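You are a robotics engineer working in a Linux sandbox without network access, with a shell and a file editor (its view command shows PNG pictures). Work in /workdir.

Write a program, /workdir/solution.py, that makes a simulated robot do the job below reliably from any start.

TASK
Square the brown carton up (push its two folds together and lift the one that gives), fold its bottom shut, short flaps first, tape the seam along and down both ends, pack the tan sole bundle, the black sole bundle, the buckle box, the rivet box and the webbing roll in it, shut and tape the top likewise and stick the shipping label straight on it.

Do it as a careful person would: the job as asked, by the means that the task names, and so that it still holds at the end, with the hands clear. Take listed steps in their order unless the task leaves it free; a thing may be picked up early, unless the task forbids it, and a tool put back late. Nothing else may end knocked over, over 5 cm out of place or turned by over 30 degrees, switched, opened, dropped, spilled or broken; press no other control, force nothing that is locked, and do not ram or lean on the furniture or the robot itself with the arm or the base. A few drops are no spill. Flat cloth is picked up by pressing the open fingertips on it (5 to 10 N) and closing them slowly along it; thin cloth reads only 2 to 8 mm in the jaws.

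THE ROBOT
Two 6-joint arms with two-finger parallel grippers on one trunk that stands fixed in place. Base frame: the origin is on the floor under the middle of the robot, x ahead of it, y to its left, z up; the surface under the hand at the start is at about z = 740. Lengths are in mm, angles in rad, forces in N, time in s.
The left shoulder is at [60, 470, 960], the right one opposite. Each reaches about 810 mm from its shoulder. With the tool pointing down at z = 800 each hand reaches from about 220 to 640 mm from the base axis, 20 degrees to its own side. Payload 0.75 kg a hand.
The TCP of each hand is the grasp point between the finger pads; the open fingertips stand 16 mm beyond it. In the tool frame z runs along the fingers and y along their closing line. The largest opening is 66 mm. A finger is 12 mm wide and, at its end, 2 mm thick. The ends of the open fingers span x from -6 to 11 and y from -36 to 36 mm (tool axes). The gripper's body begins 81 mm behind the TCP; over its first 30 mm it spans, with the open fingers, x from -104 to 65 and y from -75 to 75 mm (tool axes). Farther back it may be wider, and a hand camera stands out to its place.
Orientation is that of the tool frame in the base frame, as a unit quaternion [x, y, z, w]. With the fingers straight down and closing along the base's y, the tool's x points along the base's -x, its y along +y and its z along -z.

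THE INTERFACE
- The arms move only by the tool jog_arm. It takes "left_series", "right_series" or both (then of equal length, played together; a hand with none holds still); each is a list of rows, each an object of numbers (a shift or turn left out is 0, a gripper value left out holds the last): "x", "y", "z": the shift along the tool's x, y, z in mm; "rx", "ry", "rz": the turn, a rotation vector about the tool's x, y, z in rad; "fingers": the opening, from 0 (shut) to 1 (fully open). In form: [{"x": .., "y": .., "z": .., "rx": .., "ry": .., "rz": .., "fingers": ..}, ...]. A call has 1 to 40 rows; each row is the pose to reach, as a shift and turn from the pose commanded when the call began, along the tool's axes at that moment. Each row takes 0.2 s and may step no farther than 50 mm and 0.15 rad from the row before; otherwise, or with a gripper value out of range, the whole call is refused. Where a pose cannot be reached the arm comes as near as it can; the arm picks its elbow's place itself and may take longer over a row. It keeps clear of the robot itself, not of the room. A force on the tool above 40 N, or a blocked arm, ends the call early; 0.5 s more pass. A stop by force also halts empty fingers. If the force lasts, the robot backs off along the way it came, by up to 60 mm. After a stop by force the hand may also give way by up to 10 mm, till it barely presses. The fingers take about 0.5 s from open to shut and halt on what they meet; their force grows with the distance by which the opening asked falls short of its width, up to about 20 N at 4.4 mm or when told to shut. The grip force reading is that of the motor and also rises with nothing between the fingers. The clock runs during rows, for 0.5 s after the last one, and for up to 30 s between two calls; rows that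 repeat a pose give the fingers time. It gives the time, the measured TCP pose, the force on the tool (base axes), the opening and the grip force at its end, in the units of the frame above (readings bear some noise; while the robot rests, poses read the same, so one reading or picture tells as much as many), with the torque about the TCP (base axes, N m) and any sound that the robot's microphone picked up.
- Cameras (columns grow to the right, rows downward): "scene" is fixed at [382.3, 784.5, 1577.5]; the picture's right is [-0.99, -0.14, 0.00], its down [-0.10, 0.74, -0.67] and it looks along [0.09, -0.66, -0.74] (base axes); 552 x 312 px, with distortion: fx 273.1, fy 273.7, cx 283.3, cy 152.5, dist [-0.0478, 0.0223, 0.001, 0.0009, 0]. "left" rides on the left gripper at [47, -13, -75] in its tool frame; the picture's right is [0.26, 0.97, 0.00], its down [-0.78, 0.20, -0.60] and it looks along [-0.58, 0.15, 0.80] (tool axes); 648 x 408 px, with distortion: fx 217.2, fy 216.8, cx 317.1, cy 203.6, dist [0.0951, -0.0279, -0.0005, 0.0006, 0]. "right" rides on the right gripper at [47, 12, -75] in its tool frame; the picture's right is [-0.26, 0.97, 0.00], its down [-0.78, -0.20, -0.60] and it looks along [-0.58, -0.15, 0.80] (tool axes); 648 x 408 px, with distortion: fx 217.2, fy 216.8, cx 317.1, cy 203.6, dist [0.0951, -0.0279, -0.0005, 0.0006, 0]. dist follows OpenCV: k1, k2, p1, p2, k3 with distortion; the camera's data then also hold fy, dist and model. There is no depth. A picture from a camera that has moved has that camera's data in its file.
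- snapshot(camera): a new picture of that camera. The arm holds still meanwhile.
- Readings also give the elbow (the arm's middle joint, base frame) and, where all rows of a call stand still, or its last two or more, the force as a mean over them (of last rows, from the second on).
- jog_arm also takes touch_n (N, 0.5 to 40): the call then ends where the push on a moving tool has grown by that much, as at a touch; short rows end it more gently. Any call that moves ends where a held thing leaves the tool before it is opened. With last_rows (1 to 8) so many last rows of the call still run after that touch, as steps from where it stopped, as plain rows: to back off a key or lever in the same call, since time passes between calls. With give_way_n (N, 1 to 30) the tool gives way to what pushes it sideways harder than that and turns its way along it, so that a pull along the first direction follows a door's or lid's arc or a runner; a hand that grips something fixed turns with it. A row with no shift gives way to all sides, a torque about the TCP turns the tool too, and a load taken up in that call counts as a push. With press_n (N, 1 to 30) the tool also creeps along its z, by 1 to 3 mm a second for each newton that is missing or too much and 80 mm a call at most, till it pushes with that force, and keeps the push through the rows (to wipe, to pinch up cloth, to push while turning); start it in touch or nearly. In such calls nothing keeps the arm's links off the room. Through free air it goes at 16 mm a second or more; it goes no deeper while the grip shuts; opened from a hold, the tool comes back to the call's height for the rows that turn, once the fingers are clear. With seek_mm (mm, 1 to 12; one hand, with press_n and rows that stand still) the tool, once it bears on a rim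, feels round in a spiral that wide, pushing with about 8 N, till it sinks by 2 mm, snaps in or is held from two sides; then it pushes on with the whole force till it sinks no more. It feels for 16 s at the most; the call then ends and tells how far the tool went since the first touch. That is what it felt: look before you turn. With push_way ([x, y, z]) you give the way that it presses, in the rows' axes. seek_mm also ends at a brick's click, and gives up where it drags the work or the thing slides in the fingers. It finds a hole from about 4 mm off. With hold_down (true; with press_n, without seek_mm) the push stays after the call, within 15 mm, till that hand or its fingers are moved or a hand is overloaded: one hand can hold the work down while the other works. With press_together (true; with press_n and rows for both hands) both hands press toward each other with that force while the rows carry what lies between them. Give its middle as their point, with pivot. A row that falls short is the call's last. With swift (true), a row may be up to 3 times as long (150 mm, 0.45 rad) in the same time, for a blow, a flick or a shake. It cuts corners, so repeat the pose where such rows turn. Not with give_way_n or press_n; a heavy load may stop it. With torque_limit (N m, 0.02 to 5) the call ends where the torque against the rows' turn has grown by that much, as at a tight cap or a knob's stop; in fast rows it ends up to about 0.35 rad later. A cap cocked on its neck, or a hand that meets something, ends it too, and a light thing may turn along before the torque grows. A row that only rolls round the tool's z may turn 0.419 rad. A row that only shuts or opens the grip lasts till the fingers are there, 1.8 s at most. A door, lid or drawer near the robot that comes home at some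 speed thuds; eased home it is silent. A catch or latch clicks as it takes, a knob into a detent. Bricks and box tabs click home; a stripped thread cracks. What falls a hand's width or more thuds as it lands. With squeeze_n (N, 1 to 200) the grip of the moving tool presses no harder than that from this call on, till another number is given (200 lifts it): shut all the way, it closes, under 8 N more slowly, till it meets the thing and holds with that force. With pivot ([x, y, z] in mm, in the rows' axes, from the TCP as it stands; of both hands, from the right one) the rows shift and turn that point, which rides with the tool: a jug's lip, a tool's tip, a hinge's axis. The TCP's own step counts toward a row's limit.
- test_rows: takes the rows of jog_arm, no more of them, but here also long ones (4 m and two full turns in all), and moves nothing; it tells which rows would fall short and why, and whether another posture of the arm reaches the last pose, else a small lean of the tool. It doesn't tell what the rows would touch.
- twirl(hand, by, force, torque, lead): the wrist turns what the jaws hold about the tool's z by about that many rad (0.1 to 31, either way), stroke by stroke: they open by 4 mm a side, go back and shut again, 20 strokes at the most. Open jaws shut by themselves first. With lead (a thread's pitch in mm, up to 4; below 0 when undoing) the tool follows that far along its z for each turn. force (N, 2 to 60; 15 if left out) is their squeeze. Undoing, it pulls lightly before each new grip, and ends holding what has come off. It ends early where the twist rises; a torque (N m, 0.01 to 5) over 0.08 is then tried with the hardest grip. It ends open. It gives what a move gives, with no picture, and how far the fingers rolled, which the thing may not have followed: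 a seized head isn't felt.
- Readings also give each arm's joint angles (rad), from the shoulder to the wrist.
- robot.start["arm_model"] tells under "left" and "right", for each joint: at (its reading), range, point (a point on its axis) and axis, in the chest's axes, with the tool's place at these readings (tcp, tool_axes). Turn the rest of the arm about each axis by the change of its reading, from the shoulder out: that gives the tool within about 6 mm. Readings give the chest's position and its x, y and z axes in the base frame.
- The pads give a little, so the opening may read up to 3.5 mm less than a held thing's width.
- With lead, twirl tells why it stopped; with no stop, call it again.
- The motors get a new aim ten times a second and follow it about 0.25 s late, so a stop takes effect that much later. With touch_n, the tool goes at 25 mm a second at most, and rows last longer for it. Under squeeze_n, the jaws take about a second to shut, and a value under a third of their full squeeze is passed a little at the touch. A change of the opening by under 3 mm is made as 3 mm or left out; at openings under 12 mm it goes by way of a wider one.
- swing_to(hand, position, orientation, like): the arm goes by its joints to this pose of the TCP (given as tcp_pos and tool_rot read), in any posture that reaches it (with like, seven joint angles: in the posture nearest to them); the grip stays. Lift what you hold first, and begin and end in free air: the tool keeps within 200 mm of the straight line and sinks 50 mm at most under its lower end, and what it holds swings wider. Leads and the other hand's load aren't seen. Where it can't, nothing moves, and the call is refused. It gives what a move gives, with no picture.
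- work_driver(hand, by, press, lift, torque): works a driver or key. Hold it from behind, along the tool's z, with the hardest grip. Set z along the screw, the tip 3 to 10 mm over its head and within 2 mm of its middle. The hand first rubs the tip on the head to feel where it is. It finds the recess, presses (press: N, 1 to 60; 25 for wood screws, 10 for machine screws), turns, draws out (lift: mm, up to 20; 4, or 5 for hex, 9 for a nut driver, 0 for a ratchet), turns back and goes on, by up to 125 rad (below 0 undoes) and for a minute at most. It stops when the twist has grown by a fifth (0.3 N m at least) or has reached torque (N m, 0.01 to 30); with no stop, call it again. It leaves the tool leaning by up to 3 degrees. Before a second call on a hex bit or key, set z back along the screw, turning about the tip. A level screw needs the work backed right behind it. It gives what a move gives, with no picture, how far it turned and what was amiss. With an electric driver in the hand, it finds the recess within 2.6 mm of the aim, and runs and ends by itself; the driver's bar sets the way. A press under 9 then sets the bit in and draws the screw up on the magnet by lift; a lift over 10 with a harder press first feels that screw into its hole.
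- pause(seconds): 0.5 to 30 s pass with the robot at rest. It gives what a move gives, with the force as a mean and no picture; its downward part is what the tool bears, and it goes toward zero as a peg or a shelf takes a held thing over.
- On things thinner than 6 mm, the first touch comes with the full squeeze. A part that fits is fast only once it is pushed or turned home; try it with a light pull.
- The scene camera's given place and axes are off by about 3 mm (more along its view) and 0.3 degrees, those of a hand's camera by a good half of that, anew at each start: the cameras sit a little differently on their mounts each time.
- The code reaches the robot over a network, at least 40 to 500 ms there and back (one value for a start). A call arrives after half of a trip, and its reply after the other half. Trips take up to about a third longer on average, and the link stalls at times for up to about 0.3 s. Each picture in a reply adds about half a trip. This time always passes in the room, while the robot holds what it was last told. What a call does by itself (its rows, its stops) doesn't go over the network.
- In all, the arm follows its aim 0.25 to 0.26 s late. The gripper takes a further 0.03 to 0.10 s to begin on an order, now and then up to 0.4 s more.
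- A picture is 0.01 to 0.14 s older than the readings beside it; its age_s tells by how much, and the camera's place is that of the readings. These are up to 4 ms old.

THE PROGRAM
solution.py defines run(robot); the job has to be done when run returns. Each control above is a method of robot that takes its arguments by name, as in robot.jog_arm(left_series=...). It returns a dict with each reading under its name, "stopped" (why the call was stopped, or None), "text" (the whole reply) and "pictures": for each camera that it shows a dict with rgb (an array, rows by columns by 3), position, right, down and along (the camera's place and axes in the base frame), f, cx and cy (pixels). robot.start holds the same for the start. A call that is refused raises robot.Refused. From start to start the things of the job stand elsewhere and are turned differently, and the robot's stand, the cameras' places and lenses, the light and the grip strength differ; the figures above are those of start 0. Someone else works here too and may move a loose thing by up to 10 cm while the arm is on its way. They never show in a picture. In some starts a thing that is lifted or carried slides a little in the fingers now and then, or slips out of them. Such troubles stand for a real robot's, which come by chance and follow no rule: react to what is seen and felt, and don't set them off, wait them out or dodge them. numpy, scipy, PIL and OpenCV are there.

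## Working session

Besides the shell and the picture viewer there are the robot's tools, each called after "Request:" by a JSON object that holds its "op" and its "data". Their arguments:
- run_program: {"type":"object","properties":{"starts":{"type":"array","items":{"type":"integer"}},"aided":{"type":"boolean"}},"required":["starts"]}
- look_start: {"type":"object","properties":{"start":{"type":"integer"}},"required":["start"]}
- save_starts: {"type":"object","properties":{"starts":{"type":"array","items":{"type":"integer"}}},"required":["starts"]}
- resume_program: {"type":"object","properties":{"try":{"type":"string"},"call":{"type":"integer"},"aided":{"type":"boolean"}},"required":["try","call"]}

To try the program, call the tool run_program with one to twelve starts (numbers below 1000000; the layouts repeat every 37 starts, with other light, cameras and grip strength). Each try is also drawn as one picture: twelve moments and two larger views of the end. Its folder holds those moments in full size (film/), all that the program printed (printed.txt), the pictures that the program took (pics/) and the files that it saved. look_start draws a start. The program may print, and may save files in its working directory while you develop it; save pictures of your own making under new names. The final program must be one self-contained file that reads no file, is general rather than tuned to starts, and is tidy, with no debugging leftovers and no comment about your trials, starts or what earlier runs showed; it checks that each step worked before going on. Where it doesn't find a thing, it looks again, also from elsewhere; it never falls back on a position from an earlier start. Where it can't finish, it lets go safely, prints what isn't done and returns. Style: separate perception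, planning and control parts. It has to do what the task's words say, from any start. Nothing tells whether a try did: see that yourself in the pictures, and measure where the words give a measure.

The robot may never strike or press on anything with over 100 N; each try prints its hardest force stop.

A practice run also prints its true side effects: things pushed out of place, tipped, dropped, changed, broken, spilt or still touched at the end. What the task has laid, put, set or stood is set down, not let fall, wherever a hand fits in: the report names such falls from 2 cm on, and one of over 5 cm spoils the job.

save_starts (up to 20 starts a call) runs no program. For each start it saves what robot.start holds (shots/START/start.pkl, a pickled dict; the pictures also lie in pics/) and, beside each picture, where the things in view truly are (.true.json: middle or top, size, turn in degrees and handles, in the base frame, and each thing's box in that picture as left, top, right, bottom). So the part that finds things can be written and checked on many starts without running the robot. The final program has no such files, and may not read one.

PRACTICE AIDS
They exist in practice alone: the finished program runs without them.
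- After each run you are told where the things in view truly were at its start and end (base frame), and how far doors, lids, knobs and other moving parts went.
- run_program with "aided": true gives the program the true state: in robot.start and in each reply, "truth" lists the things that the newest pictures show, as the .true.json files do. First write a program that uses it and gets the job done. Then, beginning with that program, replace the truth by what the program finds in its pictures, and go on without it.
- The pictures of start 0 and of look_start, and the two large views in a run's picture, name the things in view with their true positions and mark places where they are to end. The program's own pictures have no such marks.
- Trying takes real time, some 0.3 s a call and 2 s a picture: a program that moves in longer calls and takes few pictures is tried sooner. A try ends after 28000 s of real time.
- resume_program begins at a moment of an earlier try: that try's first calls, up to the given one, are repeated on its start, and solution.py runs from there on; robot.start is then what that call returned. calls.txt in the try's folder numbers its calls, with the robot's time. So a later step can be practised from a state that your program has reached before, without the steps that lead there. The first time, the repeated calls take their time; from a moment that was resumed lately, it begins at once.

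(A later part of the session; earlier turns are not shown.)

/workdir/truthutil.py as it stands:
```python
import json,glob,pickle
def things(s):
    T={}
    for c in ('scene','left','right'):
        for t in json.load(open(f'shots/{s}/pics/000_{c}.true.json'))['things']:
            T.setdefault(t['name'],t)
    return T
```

```bash
cd /workdir; python3 -c "
from truthutil import *
seen={}
for s in range(37):
    T=things(s)
    for n in ('brown carton','brown carton right wall','brown carton right top flap','brown carton right bottom flap','tape and label board','sample board'):
        if n in T: print(s,T[n])
" | cut -c1-330 | head -60
python3 -c "
from truthutil import *
for s in range(37):
    T=things(s)
    print(s,[ (n[:5],T[n]['centre'][:2],T[n]['yaw']) for n in ('tan sole bundle','black sole bundle','buckle box','rivet box','webbing roll') if n in T])
"
```

```text
1 {'name': 'brown carton right bottom flap', 'centre': [353.0, -90.0, 745.0], 'handles': [[320.0, -64.0, 744.0]], 'moves': 'turns', 'axis': [0.0, 1.0, -0.03], 'pivot': [393.0, -90.0, 745.0], 'now': -0.0, 'shut_open': [90.0, 0.0]}
1 {'name': 'sample board', 'centre': [470.0, -325.0, 744.0], 'size': [240.0, 300.0, 9.0], 'yaw': -90.0, 'tilt': 0, 'foot_top_z': [740.0, 749.0], 'box': [262, 86, 343, 134]}
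2 {'name': 'sample board', 'centre': [469.0, -318.0, 744.0], 'size': [240.0, 300.0, 9.0], 'yaw': -88.0, 'tilt': 0, 'foot_top_z': [740.0, 749.0], 'box': [277, 173, 368, 254]}
3 {'name': 'brown carton right wall', 'centre': [422.0, -136.0, 745.0], 'moves': 'turns', 'axis': [-0.99, 0.16, 0.0], 'pivot': [435.0, -57.0, 743.0], 'now': 2.0, 'shut_open': [90.0, 0.0], 'box': [266, 182, 296, 188]}
3 {'name': 'brown carton right top flap', 'centre': [509.0, -149.0, 745.0], 'handles': [[540.0, -154.0, 745.0]], 'moves': 'turns', 'axis': [-0.16, -0.99, 0.03], 'pivot': [468.0, -143.0, 745.0], 'now': -0.0, 'shut_open': [90.0, 0.0], 'box': [299, 187, 324, 193]}
4 {'name': 'brown carton', 'centre': [495.0, 101.0, 742.0], 'size': [220.0, 101.0, 4.0], 'yaw': -88.0, 'tilt': 0, 'foot_top_z': [740.0, 743.0], 'box': [253, 170, 300, 209]}
4 {'name': 'sample board', 'centre': [524.0, -302.0, 744.0], 'size': [240.0, 300.0, 9.0], 'yaw': -88.0, 'tilt': 0, 'foot_top_z': [740.0, 749.0], 'box': [266, 92, 345, 137]}
5 {'name': 'brown carton right wall', 'centre': [391.0, -136.0, 745.0], 'moves': 'turns', 'axis': [-0.96, 0.28, 0.0], 'pivot': [413.0, -59.0, 743.0], 'now': 2.0, 'shut_open': [90.0, 0.0]}
5 {'name': 'sample board', 'centre': [479.0, -373.0, 744.0], 'size': [240.0, 300.0, 9.0], 'yaw': -103.0, 'tilt': 0, 'foot_top_z': [740.0, 749.0], 'box': [258, 188, 374, 257]}
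6 {'name': 'brown carton right bottom flap', 'centre': [499.0, -75.0, 745.0], 'handles': [[464.0, -96.0, 744.0]], 'moves': 'turns', 'axis': [-0.93, 0.36, -0.03], 'pivot': [514.0, -37.0, 745.0], 'now': -0.0, 'shut_open': [90.0, 0.0], 'box': [295, 173, 334, 176]}
6 {'name': 'sample board', 'centre': [453.0, -313.0, 744.0], 'size': [240.0, 300.0, 9.0], 'yaw': -94.0, 'tilt': 0, 'foot_top_z': [740.0, 749.0], 'box': [271, 187, 394, 271]}
7 {'name': 'brown carton', 'centre': [413.0, 151.0, 742.0], 'size': [220.0, 101.0, 4.0], 'yaw': -92.0, 'tilt': 0, 'foot_top_z': [740.0, 743.0], 'box': [286, 195, 320, 199]}
8 {'name': 'brown carton', 'centre': [431.0, 90.0, 742.0], 'size': [220.0, 101.0, 4.0], 'yaw': -97.0, 'tilt': 0, 'foot_top_z': [740.0, 743.0], 'box': [277, 209, 305, 221]}
9 {'name': 'brown carton right bottom flap', 'centre': [381.0, -13.0, 745.0], 'handles': [[354.0, 17.0, 744.0]], 'moves': 'turns', 'axis': [0.17, 0.99, -0.03], 'pivot': [421.0, -20.0, 745.0], 'now': -0.0, 'shut_open': [90.0, 0.0]}
9 {'name': 'tape and label board', 'centre': [460.0, 435.0, 744.0], 'size': [280.0, 340.0, 9.0], 'yaw': -90.0, 'tilt': 0, 'foot_top_z': [740.0, 749.0], 'box': [158, 187, 267, 276]}
10 {'name': 'brown carton right wall', 'centre': [428.0, -89.0, 745.0], 'moves': 'turns', 'axis': [-1.0, -0.05, 0.0], 'pivot': [424.0, -9.0, 743.0], 'now': 2.0, 'shut_open': [90.0, 0.0], 'box': [276, 190, 307, 198]}
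10 {'name': 'brown carton right bottom flap', 'centre': [340.0, -94.0, 745.0], 'handles': [[307.0, -70.0, 744.0]], 'moves': 'turns', 'axis': [-0.05, 1.0, -0.03], 'pivot': [381.0, -91.0, 745.0], 'now': -0.0, 'shut_open': [90.0, 0.0], 'box': [249, 197, 274, 204]}
11 {'name': 'brown carton', 'centre': [364.0, 94.0, 742.0], 'size': [220.0, 101.0, 4.0], 'yaw': -93.0, 'tilt': 0, 'foot_top_z': [740.0, 743.0], 'box': [277, 197, 309, 205]}
11 {'name': 'sample board', 'centre': [446.0, -312.0, 744.0], 'size': [240.0, 300.0, 9.0], 'yaw': -94.0, 'tilt': 0, 'foot_top_z': [740.0, 749.0], 'box': [256, 90, 331, 129]}
12 {'name': 'brown carton', 'centre': [408.0, 57.0, 742.0], 'size': [220.0, 101.0, 4.0], 'yaw': -92.0, 'tilt': 0, 'foot_top_z': [740.0, 743.0], 'box': [241, 178, 296, 216]}
12 {'name': 'brown carton right wall', 'centre': [401.0, -133.0, 745.0], 'moves': 'turns', 'axis': [-1.0, 0.03, 0.0], 'pivot': [404.0, -53.0, 743.0], 'now': 2.0, 'shut_open': [90.0, 0.0]}
12 {'name': 'brown carton right bottom flap', 'centre': [314.0, -130.0, 745.0], 'handles': [[282.0, -103.0, 744.0]], 'moves': 'turns', 'axis': [0.03, 1.0, -0.03], 'pivot': [354.0, -131.0, 745.0], 'now': -0.0, 'shut_open': [90.0, 0.0]}
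12 {'name': 'sample board', 'centre': [458.0, -388.0, 744.0], 'size': [240.0, 300.0, 9.0], 'yaw': -69.0, 'tilt': 0, 'foot_top_z': [740.0, 749.0], 'box': [273, 96, 313, 129]}
13 {'name': 'brown carton right bottom flap', 'centre': [327.0, -123.0, 745.0], 'handles': [[297.0, -95.0, 744.0]], 'moves': 'turns', 'axis': [0.06, 1.0, -0.03], 'pivot': [368.0, -125.0, 745.0], 'now': -0.0, 'shut_open': [90.0, 0.0]}
13 {'name': 'sample board', 'centre': [468.0, -360.0, 744.0], 'size': [240.0, 300.0, 9.0], 'yaw': -82.0, 'tilt': 0, 'foot_top_z': [740.0, 749.0], 'box': [299, 182, 456, 317]}
14 {'name': 'brown carton', 'centre': [443.0, 199.0, 742.0], 'size': [220.0, 101.0, 4.0], 'yaw': -91.0, 'tilt': 0, 'foot_top_z': [740.0, 743.0], 'box': [271, 204, 300, 206]}
15 {'name': 'brown carton', 'centre': [433.0, 99.0, 742.0], 'size': [220.0, 101.0, 4.0], 'yaw': -83.0, 'tilt': 0, 'foot_top_z': [740.0, 743.0], 'box': [245, 199, 277, 207]}
15 {'name': 'sample board', 'centre': [429.0, -315.0, 744.0], 'size': [240.0, 300.0, 9.0], 'yaw': -81.0, 'tilt': 0, 'foot_top_z': [740.0, 749.0], 'box': [266, 94, 343, 134]}
16 {'name': 'brown carton', 'centre': [471.0, 147.0, 742.0], 'size': [220.0, 101.0, 4.0], 'yaw': -82.0, 'tilt': 0, 'foot_top_z': [740.0, 743.0], 'box': [267, 200, 298, 205]}
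18 {'name': 'brown carton right bottom flap', 'centre': [386.0, -28.0, 745.0], 'handles': [[359.0, 3.0, 744.0]], 'moves': 'turns', 'axis': [0.17, 0.98, -0.03], 'pivot': [426.0, -34.0, 745.0], 'now': -0.0, 'shut_open': [90.0, 0.0], 'box': [214, 197, 239, 199]}
19 {'name': 'brown carton right wall', 'centre': [368.0, -186.0, 745.0], 'moves': 'turns', 'axis': [-1.0, 0.01, 0.0], 'pivot': [369.0, -106.0, 743.0], 'now': 2.0, 'shut_open': [90.0, 0.0]}
19 {'name': 'sample board', 'centre': [415.0, -399.0, 744.0], 'size': [240.0, 300.0, 9.0], 'yaw': -86.0, 'tilt': 0, 'foot_top_z': [740.0, 749.0], 'box': [269, 91, 320, 124]}
21 {'name': 'brown carton right wall', 'centre': [376.0, -62.0, 745.0], 'moves': 'turns', 'axis': [-1.0, 0.07, 0.0], 'pivot': [381.0, 18.0, 743.0], 'now': 2.0, 'shut_open': [90.0, 0.0]}
21 {'name': 'brown carton right top flap', 'centre': [463.0, -68.0, 745.0], 'handles': [[495.0, -70.0, 745.0]], 'moves': 'turns', 'axis': [-0.07, -1.0, 0.03], 'pivot': [422.0, -65.0, 745.0], 'now': -0.0, 'shut_open': [90.0, 0.0]}
21 {'name': 'sample board', 'centre': [500.0, -303.0, 744.0], 'size': [240.0, 300.0, 9.0], 'yaw': -81.0, 'tilt': 0, 'foot_top_z': [740.0, 749.0], 'box': [294, 119, 361, 166]}
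22 {'name': 'brown carton', 'centre': [484.0, 60.0, 742.0], 'size': [220.0, 101.0, 4.0], 'yaw': -96.0, 'tilt': 0, 'foot_top_z': [740.0, 743.0], 'box': [263, 176, 297, 192]}
22 {'name': 'brown carton right wall', 'centre': [463.0, -129.0, 745.0], 'moves': 'turns', 'axis': [-0.99, 0.11, 0.0], 'pivot': [472.0, -49.0, 743.0], 'now': 2.0, 'shut_open': [90.0, 0.0]}
22 {'name': 'brown carton right bottom flap', 'centre': [376.0, -119.0, 745.0], 'handles': [[347.0, -90.0, 744.0]], 'moves': 'turns', 'axis': [0.11, 0.99, -0.03], 'pivot': [416.0, -123.0, 745.0], 'now': -0.0, 'shut_open': [90.0, 0.0]}
22 {'name': 'sample board', 'centre': [463.0, -383.0, 744.0], 'size': [240.0, 300.0, 9.0], 'yaw': -7.0, 'tilt': 0, 'foot_top_z': [740.0, 749.0], 'box': [294, 21, 387, 96]}
23 {'name': 'sample board', 'centre': [470.0, -274.0, 744.0], 'size': [240.0, 300.0, 9.0], 'yaw': -90.0, 'tilt': 0, 'foot_top_z': [740.0, 749.0], 'box': [256, 92, 327, 126]}
24 {'name': 'sample board', 'centre': [544.0, -371.0, 744.0], 'size': [240.0, 300.0, 9.0], 'yaw': -86.0, 'tilt': 0, 'foot_top_z': [740.0, 749.0], 'box': [250, 83, 310, 118]}
25 {'name': 'brown carton', 'centre': [426.0, 95.0, 742.0], 'size': [220.0, 101.0, 4.0], 'yaw': -74.0, 'tilt': 0, 'foot_top_z': [740.0, 743.0], 'box': [281, 194, 314, 199]}
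25 {'name': 'sample board', 'centre': [463.0, -314.0, 744.0], 'size': [240.0, 300.0, 9.0], 'yaw': -86.0, 'tilt': 0, 'foot_top_z': [740.0, 749.0], 'box': [256, 95, 328, 126]}
27 {'name': 'brown carton right wall', 'centre': [462.0, -97.0, 745.0], 'moves': 'turns', 'axis': [-1.0, 0.05, 0.0], 'pivot': [466.0, -17.0, 743.0], 'now': 2.0, 'shut_open': [90.0, 0.0]}
27 {'name': 'brown carton right bottom flap', 'centre': [375.0, -92.0, 745.0], 'handles': [[344.0, -65.0, 744.0]], 'moves': 'turns', 'axis': [0.05, 1.0, -0.03], 'pivot': [415.0, -94.0, 745.0], 'now': -0.0, 'shut_open': [90.0, 0.0]}
27 {'name': 'sample board', 'centre': [533.0, -327.0, 744.0], 'size': [240.0, 300.0, 9.0], 'yaw': -98.0, 'tilt': 0, 'foot_top_z': [740.0, 749.0], 'box': [254, 81, 324, 127]}
28 {'name': 'tape and label board', 'centre': [457.0, 431.0, 744.0], 'size': [280.0, 340.0, 9.0], 'yaw': -86.0, 'tilt': 0, 'foot_top_z': [740.0, 749.0], 'box': [219, 204, 383, 311]}
29 {'name': 'brown carton right wall', 'centre': [389.0, -79.0, 745.0], 'moves': 'turns', 'axis': [-1.0, -0.01, 0.0], 'pivot': [387.0, 1.0, 743.0], 'now': 2.0, 'shut_open': [90.0, 0.0], 'box': [288, 205, 317, 219]}
29 {'name': 'brown carton right top flap', 'centre': [476.0, -77.0, 745.0], 'handles': [[508.0, -77.0, 745.0]], 'moves': 'turns', 'axis': [0.01, -1.0, 0.03], 'pivot': [435.0, -78.0, 745.0], 'now': -0.0, 'shut_open': [90.0, 0.0], 'box': [318, 191, 342, 203]}
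29 {'name': 'brown carton right bottom flap', 'centre': [301.0, -80.0, 745.0], 'handles': [[269.0, -54.0, 744.0]], 'moves': 'turns', 'axis': [-0.01, 1.0, -0.03], 'pivot': [342.0, -79.0, 745.0], 'now': -0.0, 'shut_open': [90.0, 0.0]}
29 {'name': 'sample board', 'centre': [485.0, -292.0, 744.0], 'size': [240.0, 300.0, 9.0], 'yaw': -89.0, 'tilt': 0, 'foot_top_z': [740.0, 749.0], 'box': [286, 190, 449, 319]}
30 {'name': 'brown carton', 'centre': [411.0, 9.0, 742.0], 'size': [220.0, 101.0, 4.0], 'yaw': -86.0, 'tilt': 0, 'foot_top_z': [740.0, 743.0], 'box': [264, 200, 294, 207]}
30 {'name': 'sample board', 'centre': [464.0, -415.0, 744.0], 'size': [240.0, 300.0, 9.0], 'yaw': -94.0, 'tilt': 0, 'foot_top_z': [740.0, 749.0], 'box': [260, 86, 329, 130]}
32 {'name': 'brown carton', 'centre': [440.0, 0.0, 742.0], 'size': [220.0, 101.0, 4.0], 'yaw': -90.0, 'tilt': 0, 'foot_top_z': [740.0, 743.0], 'box': [247, 199, 277, 209]}
32 {'name': 'brown carton right wall', 'centre': [440.0, -190.0, 745.0], 'moves': 'turns', 'axis': [-1.0, 0.0, 0.0], 'pivot': [440.0, -110.0, 743.0], 'now': 2.0, 'shut_open': [90.0, 0.0]}
32 {'name': 'sample board', 'centre': [470.0, -425.0, 744.0], 'size': [240.0, 300.0, 9.0], 'yaw': -90.0, 'tilt': 0, 'foot_top_z': [740.0, 749.0], 'box': [263, 91, 342, 135]}
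33 {'name': 'brown carton', 'centre': [399.0, 133.0, 742.0], 'size': [220.0, 101.0, 4.0], 'yaw': -96.0, 'tilt': 0, 'foot_top_z': [740.0, 743.0], 'box': [250, 182, 307, 217]}
34 {'name': 'sample board', 'centre': [451.0, -354.0, 744.0], 'size': [240.0, 300.0, 9.0], 'yaw': -90.0, 'tilt': 0, 'foot_top_z': [740.0, 749.0], 'box': [261, 181, 352, 245]}
35 {'name': 'brown carton right wall', 'centre': [466.0, -175.0, 745.0], 'moves': 'turns', 'axis': [-0.99, 0.11, 0.0], 'pivot': [475.0, -96.0, 743.0], 'now': 2.0, 'shut_open': [90.0, 0.0]}
35 {'name': 'brown carton right top flap', 'centre': [553.0, -185.0, 745.0], 'handles': [[585.0, -188.0, 745.0]], 'moves': 'turns', 'axis': [-0.11, -0.99, 0.03], 'pivot': [513.0, -180.0, 745.0], 'now': -0.0, 'shut_open': [90.0, 0.0]}
0 [('tan s', [565.0, -374.0], 83.0), ('black', [580.0, -285.0], 83.0), ('buckl', [411.0, -356.0], 76.0), ('rivet', [424.0, -279.0], 76.0), ('webbi', [453.0, -200.0], 80.0)]
1 [('tan s', [405.0, -250.0], -87.0), ('black', [405.0, -340.0], -87.0), ('buckl', [560.0, -242.0], -94.0), ('rivet', [560.0, -320.0], -94.0), ('webbi', [545.0, -403.0], -90.0)]
2 [('tan s', [402.0, -246.0], -85.0), ('black', [405.0, -335.0], -85.0), ('buckl', [556.0, -232.0], -92.0), ('rivet', [559.0, -310.0], -92.0), ('webbi', [547.0, -394.0], -88.0)]
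3 [('tan s', [402.0, -287.0], -89.0), ('black', [398.0, -377.0], -89.0), ('buckl', [557.0, -286.0], -96.0), ('rivet', [554.0, -364.0], -96.0), ('webbi', [535.0, -446.0], -92.0)]
4 [('tan s', [456.0, -230.0], -85.0), ('black', [460.0, -320.0], -85.0), ('buckl', [611.0, -216.0], -92.0), ('rivet', [614.0, -294.0], -92.0), ('webbi', [602.0, -377.0], -88.0)]
5 [('tan s', [433.0, -285.0], -100.0), ('black', [412.0, -373.0], -100.0), ('buckl', [585.0, -313.0], -107.0), ('rivet', [567.0, -389.0], -107.0), ('webbi', [534.0, -466.0], -103.0)]
6 [('tan s', [393.0, -234.0], -91.0), ('black', [387.0, -324.0], -91.0), ('buckl', [548.0, -236.0], -98.0), ('rivet', [543.0, -314.0], -98.0), ('webbi', [523.0, -396.0], -94.0)]
7 [('tan s', [364.0, -173.0], -88.0), ('black', [363.0, -263.0], -88.0), ('buckl', [519.0, -167.0], -95.0), ('rivet', [518.0, -245.0], -95.0), ('webbi', [503.0, -328.0], -91.0)]
8 [('tan s', [493.0, -246.0], -94.0), ('black', [482.0, -335.0], -94.0), ('buckl', [648.0, -257.0], -101.0), ('rivet', [639.0, -334.0], -101.0), ('webbi', [614.0, -415.0], -97.0)]
9 [('tan s', [438.0, -178.0], -95.0), ('black', [426.0, -267.0], -95.0), ('buckl', [592.0, -191.0], -102.0), ('rivet', [582.0, -268.0], -102.0), ('webbi', [556.0, -348.0], -98.0)]
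10 [('tan s', [428.0, -230.0], -96.0), ('black', [414.0, -319.0], -96.0), ('buckl', [582.0, -246.0], -103.0), ('rivet', [570.0, -323.0], -103.0), ('webbi', [543.0, -403.0], -99.0)]
11 [('tan s', [387.0, -232.0], -91.0), ('black', [380.0, -322.0], -91.0), ('buckl', [542.0, -235.0], -98.0), ('rivet', [536.0, -313.0], -98.0), ('webbi', [516.0, -395.0], -94.0)]
12 [('tan s', [370.0, -340.0], -66.0), ('black', [403.0, -425.0], -66.0), ('buckl', [512.0, -278.0], -73.0), ('rivet', [540.0, -351.0], -73.0), ('webbi', [556.0, -434.0], -69.0)]
13 [('tan s', [393.0, -295.0], -79.0), ('black', [405.0, -384.0], -79.0), ('buckl', [545.0, -266.0], -86.0), ('rivet', [556.0, -343.0], -86.0), ('webbi', [553.0, -427.0], -82.0)]
14 [('tan s', [403.0, -127.0], -87.0), ('black', [403.0, -217.0], -87.0), ('buckl', [558.0, -120.0], -94.0), ('rivet', [558.0, -198.0], -94.0), ('webbi', [542.0, -281.0], -90.0)]
15 [('tan s', [352.0, -251.0], -78.0), ('black', [367.0, -340.0], -78.0), ('buckl', [504.0, -218.0], -85.0), ('rivet', [517.0, -295.0], -85.0), ('webbi', [515.0, -379.0], -81.0)]
16 [('tan s', [471.0, -191.0], -80.0), ('black', [482.0, -280.0], -80.0), ('buckl', [624.0, -163.0], -87.0), ('rivet', [634.0, -241.0], -87.0), ('webbi', [629.0, -325.0], -83.0)]
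17 [('tan s', [491.0, -268.0], -91.0), ('black', [486.0, -358.0], -91.0), ('buckl', [646.0, -270.0], -98.0), ('rivet', [642.0, -348.0], -98.0), ('webbi', [621.0, -430.0], -94.0)]
18 [('tan s', [514.0, -185.0], -93.0), ('black', [504.0, -274.0], -93.0), ('buckl', [669.0, -194.0], -100.0), ('rivet', [661.0, -272.0], -100.0), ('webbi', [637.0, -353.0], -96.0)]
19 [('tan s', [345.0, -328.0], -83.0), ('black', [351.0, -418.0], -83.0), ('buckl', [499.0, -310.0], -90.0), ('rivet', [504.0, -388.0], -90.0), ('webbi', [495.0, -472.0], -86.0)]
20 [('tan s', [359.0, -280.0], -82.0), ('black', [367.0, -369.0], -82.0), ('buckl', [513.0, -259.0], -89.0), ('rivet', [519.0, -336.0], -89.0), ('webbi', [512.0, -420.0], -85.0)]
21 [('tan s', [424.0, -239.0], -78.0), ('black', [439.0, -328.0], -78.0), ('buckl', [576.0, -206.0], -85.0), ('rivet', [588.0, -283.0], -85.0), ('webbi', [587.0, -367.0], -81.0)]
22 [('tan s', [381.0, -439.0], -4.0), ('black', [470.0, -449.0], -4.0), ('buckl', [391.0, -284.0], -11.0), ('rivet', [469.0, -293.0], -11.0), ('webbi', [549.0, -317.0], -7.0)]
23 [('tan s', [405.0, -199.0], -87.0), ('black', [405.0, -289.0], -87.0), ('buckl', [560.0, -191.0], -94.0), ('rivet', [560.0, -269.0], -94.0), ('webbi', [545.0, -352.0], -90.0)]
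24 [('tan s', [475.0, -300.0], -83.0), ('black', [481.0, -390.0], -83.0), ('buckl', [629.0, -282.0], -90.0), ('rivet', [634.0, -360.0], -90.0), ('webbi', [625.0, -444.0], -86.0)]
25 [('tan s', [393.0, -244.0], -83.0), ('black', [400.0, -334.0], -83.0), ('buckl', [547.0, -224.0], -90.0), ('rivet', [553.0, -302.0], -90.0), ('webbi', [544.0, -386.0], -86.0)]
26 [('tan s', [446.0, -253.0], -74.0), ('black', [466.0, -340.0], -74.0), ('buckl', [595.0, -211.0], -81.0), ('rivet', [612.0, -287.0], -81.0), ('webbi', [616.0, -371.0], -77.0)]
27 [('tan s', [479.0, -243.0], -95.0), ('black', [466.0, -332.0], -95.0), ('buckl', [633.0, -257.0], -102.0), ('rivet', [622.0, -334.0], -102.0), ('webbi', [596.0, -414.0], -98.0)]
28 [('tan s', [426.0, -172.0], -84.0), ('black', [431.0, -262.0], -84.0), ('buckl', [581.0, -157.0], -91.0), ('rivet', [585.0, -234.0], -91.0), ('webbi', [574.0, -318.0], -87.0)]
29 [('tan s', [419.0, -218.0], -86.0), ('black', [420.0, -308.0], -86.0), ('buckl', [574.0, -208.0], -93.0), ('rivet', [575.0, -286.0], -93.0), ('webbi', [561.0, -369.0], -89.0)]
30 [('tan s', [404.0, -336.0], -91.0), ('black', [398.0, -426.0], -91.0), ('buckl', [559.0, -338.0], -98.0), ('rivet', [554.0, -416.0], -98.0), ('webbi', [533.0, -498.0], -94.0)]
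31 [('tan s', [357.0, -346.0], -87.0), ('black', [357.0, -436.0], -87.0), ('buckl', [512.0, -339.0], -94.0), ('rivet', [512.0, -417.0], -94.0), ('webbi', [497.0, -500.0], -90.0)]
32 [('tan s', [405.0, -350.0], -87.0), ('black', [405.0, -440.0], -87.0), ('buckl', [560.0, -342.0], -94.0), ('rivet', [560.0, -420.0], -94.0), ('webbi', [545.0, -503.0], -90.0)]
33 [('tan s', [408.0, -193.0], -87.0), ('black', [409.0, -283.0], -87.0), ('buckl', [563.0, -184.0], -94.0), ('rivet', [564.0, -262.0], -94.0)]
34 [('tan s', [387.0, -279.0], -87.0), ('black', [386.0, -369.0], -87.0), ('buckl', [542.0, -272.0], -94.0), ('rivet', [541.0, -350.0], -94.0), ('webbi', [526.0, -433.0], -90.0)]
35 [('tan s', [405.0, -327.0], -85.0), ('black', [407.0, -417.0], -85.0), ('buckl', [560.0, -315.0], -92.0), ('rivet', [562.0, -393.0], -92.0), ('webbi', [549.0, -477.0], -88.0)]
36 [('tan s', [427.0, -234.0], -79.0), ('black', [439.0, -323.0], -79.0), ('buckl', [579.0, -204.0], -86.0), ('rivet', [590.0, -281.0], -86.0), ('webbi', [587.0, -366.0], -82.0)]
```

```bash
cd /workdir; python3 -c "
import cv2, numpy as np
ims=[cv2.imread(f'shots/{i}/pics/000_{c}.png') for i in (1,3,6) for c in ('left','right')]
cv2.imwrite('v/b.png',np.vstack([np.hstack(ims[i*2:i*2+2]) for i in range(3)]))
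"
```

```text
(no output)
```

View /workdir/v/b.png

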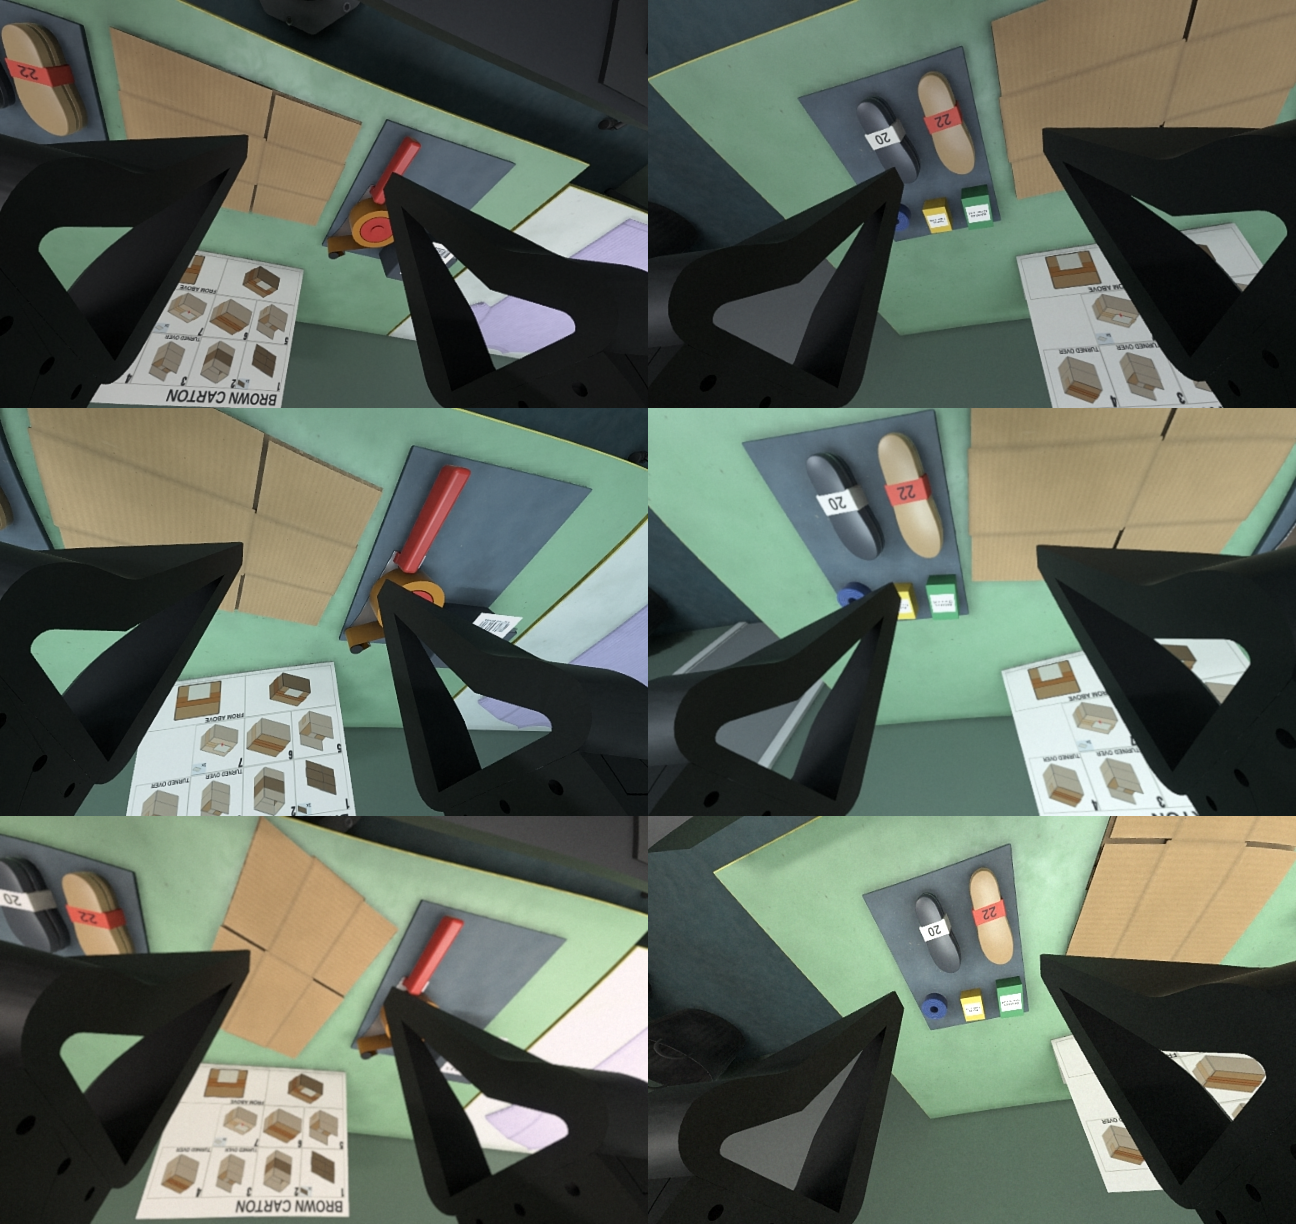

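```bash
cd /workdir
cat > lib0.py <<'E'
import numpy as np, cv2, json, pickle
from scipy.spatial.transform import Rotation as Rot
def ray(p,uv):
    K=np.array([[p['f'],0,p['cx']],[0,p.get('fy',p['f']),p['cy']],[0,0,1]])
    n=cv2.undistortPoints(np.array(uv,float).reshape(-1,1,2),K,np.array(p['dist'],float)).reshape(-1,2)
    return n[:,:1]*np.array(p['right'])+n[:,1:]*np.array(p['down'])+np.array(p['along'])
def onz(p,uv,z):
    d=ray(p,uv); o=np.array(p['position'])
    return o+d*((z-o[2])/d[:,2:])
E
python3 -c "
from lib0 import *
p=pickle.load(open('shots/0/start.pkl','rb'))['pictures']['scene']
print(onz(p,[(184.5,200),(230,124),(341.5,250),(341.5,100),(204,66),(300,72),(100,229)],740).round())
"
cat > solution.py <<'E'
import numpy as np, json
from scipy.spatial.transform import Rotation as Rot
R0=np.array([[-1,0,0],[0,1,0],[0,0,-1.]])
def ori(yaw=0,pitch=0,roll=0):
    return (Rot.from_euler('ZYX',[yaw,pitch,roll],degrees=True).as_matrix())@R0
class A:
    def __init__(s,robot): s.r=robot; s.s=robot.start
    def pose(s,h): return np.array(s.s[h+'_tcp_pos']),Rot.from_quat(s.s[h+'_tool_rot']).as_matrix()
    def go(s,h,p,R,f=None,**kw):
        p0,Rm=s.pose(h)
        d=Rm.T@(np.array(p)-p0); w=Rot.from_matrix(Rm.T@R).as_rotvec()
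        n=int(max(1,np.ceil(np.linalg.norm(d)/35),np.ceil(np.linalg.norm(w)/.12)))
        rows=[]
        for i in range(1,n+1):
            r=dict(zip(('x','y','z','rx','ry','rz'),map(float,np.r_[d,w]*i/n)))
            if f is not None: r['fingers']=f
            rows.append(r)
        s.s=s.r.jog_arm(**{h+'_series':rows},**kw)
        print(h,'->',p,s.s[h+'_tcp_pos'],s.s['stopped'],list(s.s['pictures']))
def run(robot):
    a=A(robot)
    json.dump(robot.start['truth'],open('truth0.json','w'))
    print(dir(robot))
    a.go('right',[300,-400,1100],ori(0,0))
    print(a.s['text']); print(a.s.keys())
    a.go('left',[560,80,1050],ori(0,-35))
    print(a.s['text'])
    s=robot.snapshot(camera='left'); print(s['text']); print(s.keys())
    a.go('left',[640,160,980],ori(0,-55))
    robot.snapshot(camera='left')
    a.go('left',[640,20,980],ori(0,-55))
    robot.snapshot(camera='left')
    a.go('left',[500,356,1000],ori(0,0))
    robot.snapshot(camera='left')
    a.go('left',[590,340,890],ori(0,0))
    robot.snapshot(camera='left')
    a.go('left',[480,340,890],ori(0,0))
    robot.snapshot(camera='left')
    a.go('left',[570,500,920],ori(0,0))
    robot.snapshot(camera='left')
    robot.snapshot(camera='scene')
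E
```

```text
[[ 807.  315.  740.]
 [ 753. -100.  740.]
 [ 249.  420.  740.]
 [ 248. -352.  740.]
 [1041. -568.  740.]
 [ 480. -579.  740.]
 [1048.  465.  740.]]
```

Request:
{"op": "run_program", "data": {"starts": [0], "aided": true}}

```text
start 0: the program ran to its end; ended at 20 s after 16 calls; force stops 0; side effects: none; picture: runs/004_start0/film.png
truly, at the start (base frame, mm): tan sole bundle middle [565.0, -374.0, 768.0], turned 83.0 degrees; brown carton inside top [362.0, 150.0, 823.0], turned -94.0 degrees; black sole bundle middle [580.0, -285.0, 768.0], turned 83.0 degrees; buckle box middle [411.0, -356.0, 767.0], turned 76.0 degrees; rivet box middle [424.0, -279.0, 765.0], turned 76.0 degrees; webbing roll middle [453.0, -200.0, 761.0], turned 80.0 degrees; shipping label middle [532.0, 503.0, 824.0], turned -92.0 degrees; brown carton left wall middle [408.0, 177.0, 748.0], turned to 2.0 degrees (shut 90.0, open 0.0); brown carton left bottom flap middle [321.0, 183.0, 748.0], turned to 0.0 degrees (shut 90.0, open 0.0); brown carton front bottom flap middle [315.0, 153.0, 742.0], turned to 0.0 degrees (shut 90.0, open 0.0); brown carton left top flap middle [496.0, 171.0, 748.0], turned to 0.0 degrees (shut 90.0, open 0.0); brown carton front top flap middle [497.0, 141.0, 742.0], turned to 0.0 degrees (shut 90.0, open 0.0); red tape gun middle [455.0, 356.0, 778.0], turned -2.0 degrees; brown carton back bottom flap middle [304.0, -6.0, 751.0], turned to 0.0 degrees (shut 90.0, open 0.0); brown carton back wall middle [395.0, -12.0, 751.0], turned to 178.0 degrees (shut 90.0, open 0.0); brown carton back top flap middle [486.0, -19.0, 751.0], turned to 0.0 degrees (shut 90.0, open 0.0)
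truly, at the end (base frame, mm): tan sole bundle middle [565.0, -374.0, 768.0], turned 83.0 degrees; brown carton inside top [362.0, 150.0, 823.0], turned -94.0 degrees; black sole bundle middle [580.0, -285.0, 768.0], turned 83.0 degrees; buckle box middle [411.0, -356.0, 767.0], turned 76.0 degrees; rivet box middle [424.0, -279.0, 765.0], turned 76.0 degrees; webbing roll middle [453.0, -200.0, 761.0], turned 80.0 degrees; shipping label middle [532.0, 503.0, 824.0], turned -92.0 degrees; label feeder middle [558.0, 502.0, 786.0], turned -92.0 degrees; tape and label board middle [464.0, 431.0, 744.0], turned -92.0 degrees; red tape gun middle [455.0, 356.0, 778.0], turned -2.0 degrees; brown carton left top flap middle [496.0, 171.0, 748.0], turned to 0.0 degrees (shut 90.0, open 0.0); brown carton left wall middle [408.0, 177.0, 748.0], turned to 2.0 degrees (shut 90.0, open 0.0); brown carton front top flap middle [497.0, 141.0, 742.0], turned to 0.0 degrees (shut 90.0, open 0.0); sample board middle [514.0, -289.0, 744.0], turned 80.0 degrees; brown carton left bottom flap middle [321.0, 183.0, 748.0], turned to 0.0 degrees (shut 90.0, open 0.0)
truly, parts that move: brown carton left wall turns from 90 (shut) to 0 (open) degrees: 2 at the start, 2 to 2 on the way, 2 at the end; brown carton left bottom flap turns from 90 (shut) to 0 (open) degrees: 0 at the start, 0 to 0 on the way, 0 at the end; brown carton front bottom flap turns from 90 (shut) to 0 (open) degrees: 0 at the start, 0 to 0 on the way, 0 at the end; brown carton left top flap turns from 90 (shut) to 0 (open) degrees: 0 at the start, 0 to 0 on the way, 0 at the end; brown carton front top flap turns from 90 (shut) to 0 (open) degrees: 0 at the start, 0 to 0 on the way, 0 at the end; brown carton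 back bottom flap turns from 90 (shut) to 0 (open) degrees: 0 at the start, 0 to 0 on the way, 0 at the end; brown carton back wall turns from 90 (shut) to 0 (open) degrees: 178 at the start, 178 to 178 on the way, 178 at the end; brown carton back top flap turns from 90 (shut) to 0 (open) degrees: 0 at the start, 0 to 0 on the way, 0 at the end
 -400, 1100] [301.9, -399.8, 1100.5] None []
t: 2.5
left_tcp_pos: [372.1, 189.9, 1007.7]
left_tool_rot: [0.001, 1.0, 0.007, -0.008]
left_wrist_force: [0.7, -1.0, 0.3]
left_wrist_torque: [0.01, 0.02, -0.01]
left_grip_width: 66.0
left_gripper_force: 0.1
left_joint angles: [0.731, 0.227, 0.0, 1.45, 0.0, 1.487, 0.728]
left_elbow: [153.1, 386.0, 1238.9]
right_tcp_pos: [301.9, -399.8, 1100.5]
right_tool_rot: [0.001, 1.0, 0.005, -0.003]
right_wrist_force: [3.3, 0.8, 0.8]
right_wrist_torque: [-0.01, -0.05, -0.02]
right_grip_width: 66.0
right_gripper_force: 0.1
right_joint angles: [0.274, -0.346, 0.0, 1.789, 0.01, 1.7, 0.276]
right_elbow: [16.1, -482.2, 1262.0]
right joints allow a turn about the tool's z of: [2.793, -3.316]
chest position: [-0.1, 0.1, 960.0]
chest axes: [[1.0, 0.0, 0.0], [0.0, 1.0, 0.0], [0.0, 0.0, 1.0]]
dict_keys(['stopped', 'text', 't', 'left_tcp_pos', 'left_tool_rot', 'left_wrist_force', 'left_wrist_torque', 'left_grip_width', 'left_gripper_force', 'left_joint angles', 'left_elbow', 'right_tcp_pos', 'right_tool_rot', 'right_wrist_force', 'right_wrist_torque', 'right_grip_width', 'right_gripper_force', 'right_joint angles', 'right_elbow', "right joints allow a turn about the tool's z of", 'chest position', 'chest axes', 'truth', 'pictures'])
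left -> [560, 80, 1050] [561.0, 81.8, 1044.2] None []
t: 4.9
left_tcp_pos: [561.0, 81.8, 1044.2]
left_tool_rot: [-0.001, 0.956, 0.006, 0.293]
left_wrist_force: [-4.5, 4.0, -1.3]
left_wrist_torque: [-0.03, -0.03, 0.01]
left_grip_width: 66.0
left_gripper_force: 0.1
left_joint angles: [0.787, 0.901, 0.0, 0.295, -0.415, 1.513, 0.719]
left_elbow: [252.0, 277.1, 1100.1]
right_tcp_pos: [301.4, -399.9, 1100.4]
right_tool_rot: [0.0, 1.0, 0.005, -0.003]
right_wrist_force: [2.0, 1.4, 1.5]
right_wrist_torque: [0.0, -0.04, -0.07]
right_grip_width: 66.0
right_gripper_force: 0.1
right_joint angles: [0.274, -0.346, 0.0, 1.791, 0.012, 1.7, 0.274]
right_elbow: [16.1, -482.2, 1262.0]
left joints allow a turn about the tool's z of: [3.665, -2.269]
chest position: [-0.1, 0.1, 960.0]
chest axes: [[1.0, 0.0, 0.0], [0.0, 1.0, 0.0], [0.0, 0.0, 1.0]]
taken
dict_keys(['stopped', 'text', 'taken', 'truth', 'pictures'])
left -> [640, 160, 980] [640.9, 156.6, 971.6] None []
left -> [640, 20, 980] [640.6, 51.7, 990.7] None []
left -> [500, 356, 1000] [502.7, 355.0, 994.5] None []
left -> [590, 340, 890] [583.8, 337.1, 897.5] None []
left -> [480, 340, 890] [486.8, 345.4, 882.9] None []
left -> [570, 500, 920] [564.6, 497.6, 924.5] None []
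```

```bash
cd /workdir; ls -R runs/004_start0; cat runs/004_start0/calls.txt | cut -c1-200 | head -5; head -3 runs/004_start0/printed.txt
```

```text
runs/004_start0:
calls.txt
film
film.png
pics
printed.txt
solution.py
truth0.json

runs/004_start0/film:
00_0s.png
01_0s.png
02_5s.png
03_5s.png
04_13s.png
05_13s.png
06_19s.png
07_19s.png
08_20s.png
09_20s.png
10_20s.png
11_20s.png

runs/004_start0/pics:
000_left.json
000_left.png
000_right.json
000_right.png
000_scene.json
000_scene.png
003_left.json
003_left.png
006_left.json
006_left.png
008_left.json
008_left.png
011_left.json
011_left.png
013_left.json
013_left.png
015_left.json
015_left.png
018_left.json
018_left.png
019_scene.json
019_scene.png
1 2.5 s jog_arm
2 4.9 s jog_arm
3 5.2 s snapshot
4 7.0 s jog_arm
5 7.3 s snapshot
['Refused', '__class__', '__delattr__', '__dict__', '__dir__', '__doc__', '__eq__', '__firstlineno__', '__format__', '__ge__', '__getattr__', '__getattribute__', '__getstate__', '__gt__', '__hash__', '__init__', '__init_subclass__', '__le__', '__lt__', '__module__', '__ne__', '__new__', '__reduce__', '__reduce_ex__', '__repr__', '__setattr__', '__sizeof__', '__static_attributes__', '__str__', '__subclasshook__', '__weakref__', '_answer', '_n', 'start']
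right -> [300, -400, 1100] [301.9, -399.8, 1100.5] None []
t: 2.5
```

View /workdir/runs/004_start0/film.png

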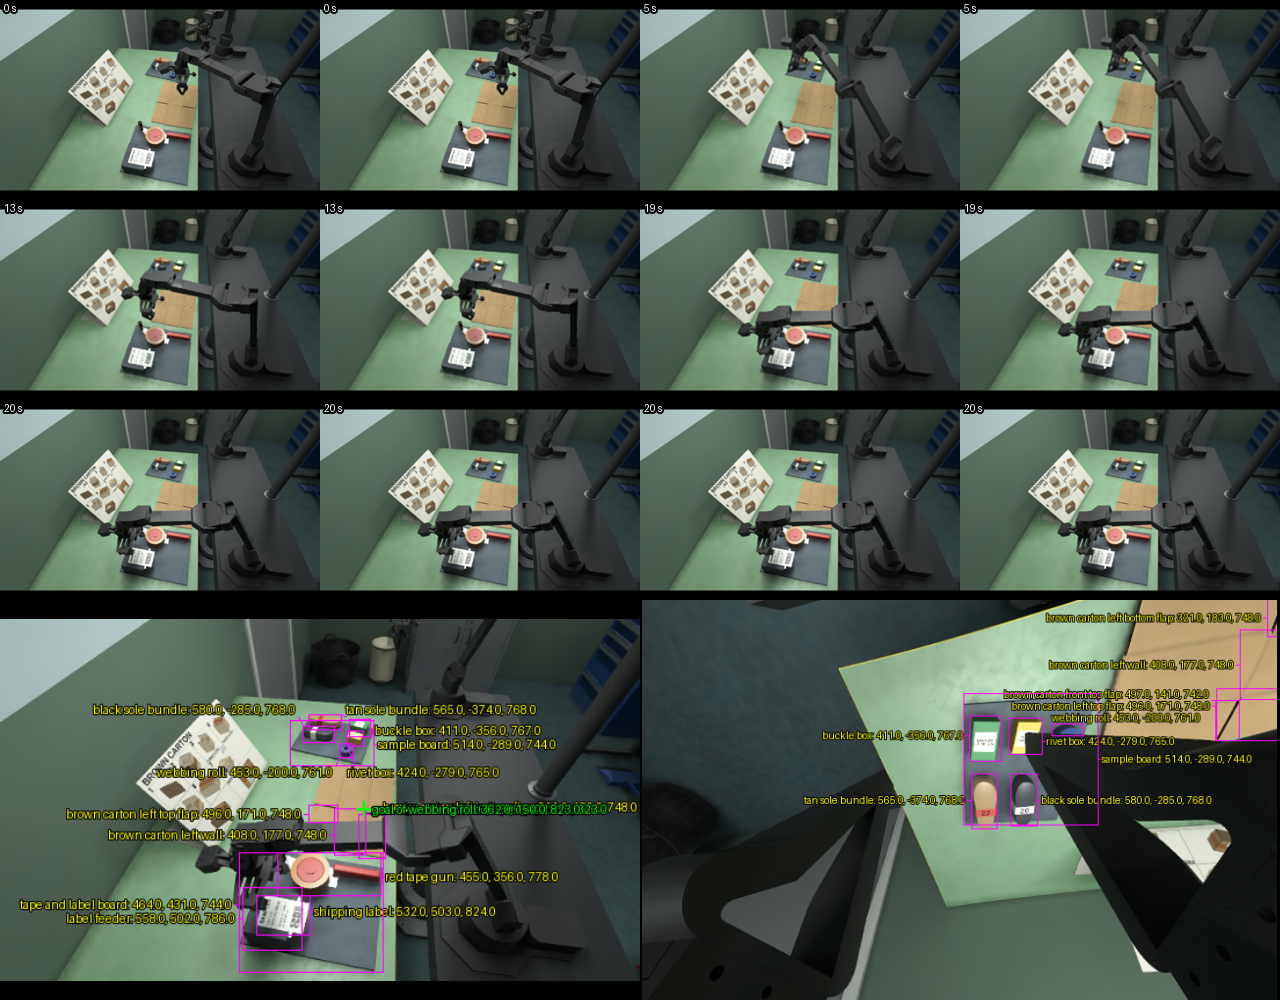

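```bash
cd /workdir; cat > mont.py <<'E'
import sys,cv2,numpy as np,glob
# usage: mont.py out cols scale files...
out,cols,sc=sys.argv[1],int(sys.argv[2]),float(sys.argv[3])
ims=[]
for f in sys.argv[4:]:
    crop=None
    if '@' in f: f,c=f.split('@'); crop=[int(v) for v in c.split(',')]
    im=cv2.imread(f)
    if crop: im=im[crop[1]:crop[3],crop[0]:crop[2]]
    im=cv2.resize(im,None,fx=sc,fy=sc,interpolation=cv2.INTER_CUBIC if sc>1 else cv2.INTER_AREA)
    cv2.putText(im,f.split('/')[-1][:-4],(3,12),0,.45,(0,255,255),1)
    ims.append(im)
H=max(i.shape[0] for i in ims);W=max(i.shape[1] for i in ims)
rows=(len(ims)+cols-1)//cols
M=np.zeros((rows*H,cols*W,3),np.uint8)
for k,i in enumerate(ims): M[k//cols*H:k//cols*H+i.shape[0],k%cols*W:k%cols*W+i.shape[1]]=i
cv2.imwrite(out,M)
E
P=runs/004_start0/pics; python3 mont.py v/a.png 2 1.2 $P/003_left.png $P/006_left.png $P/011_left.png $P/013_left.png $P/015_left.png $P/018_left.png
```

```text
(no output)
```

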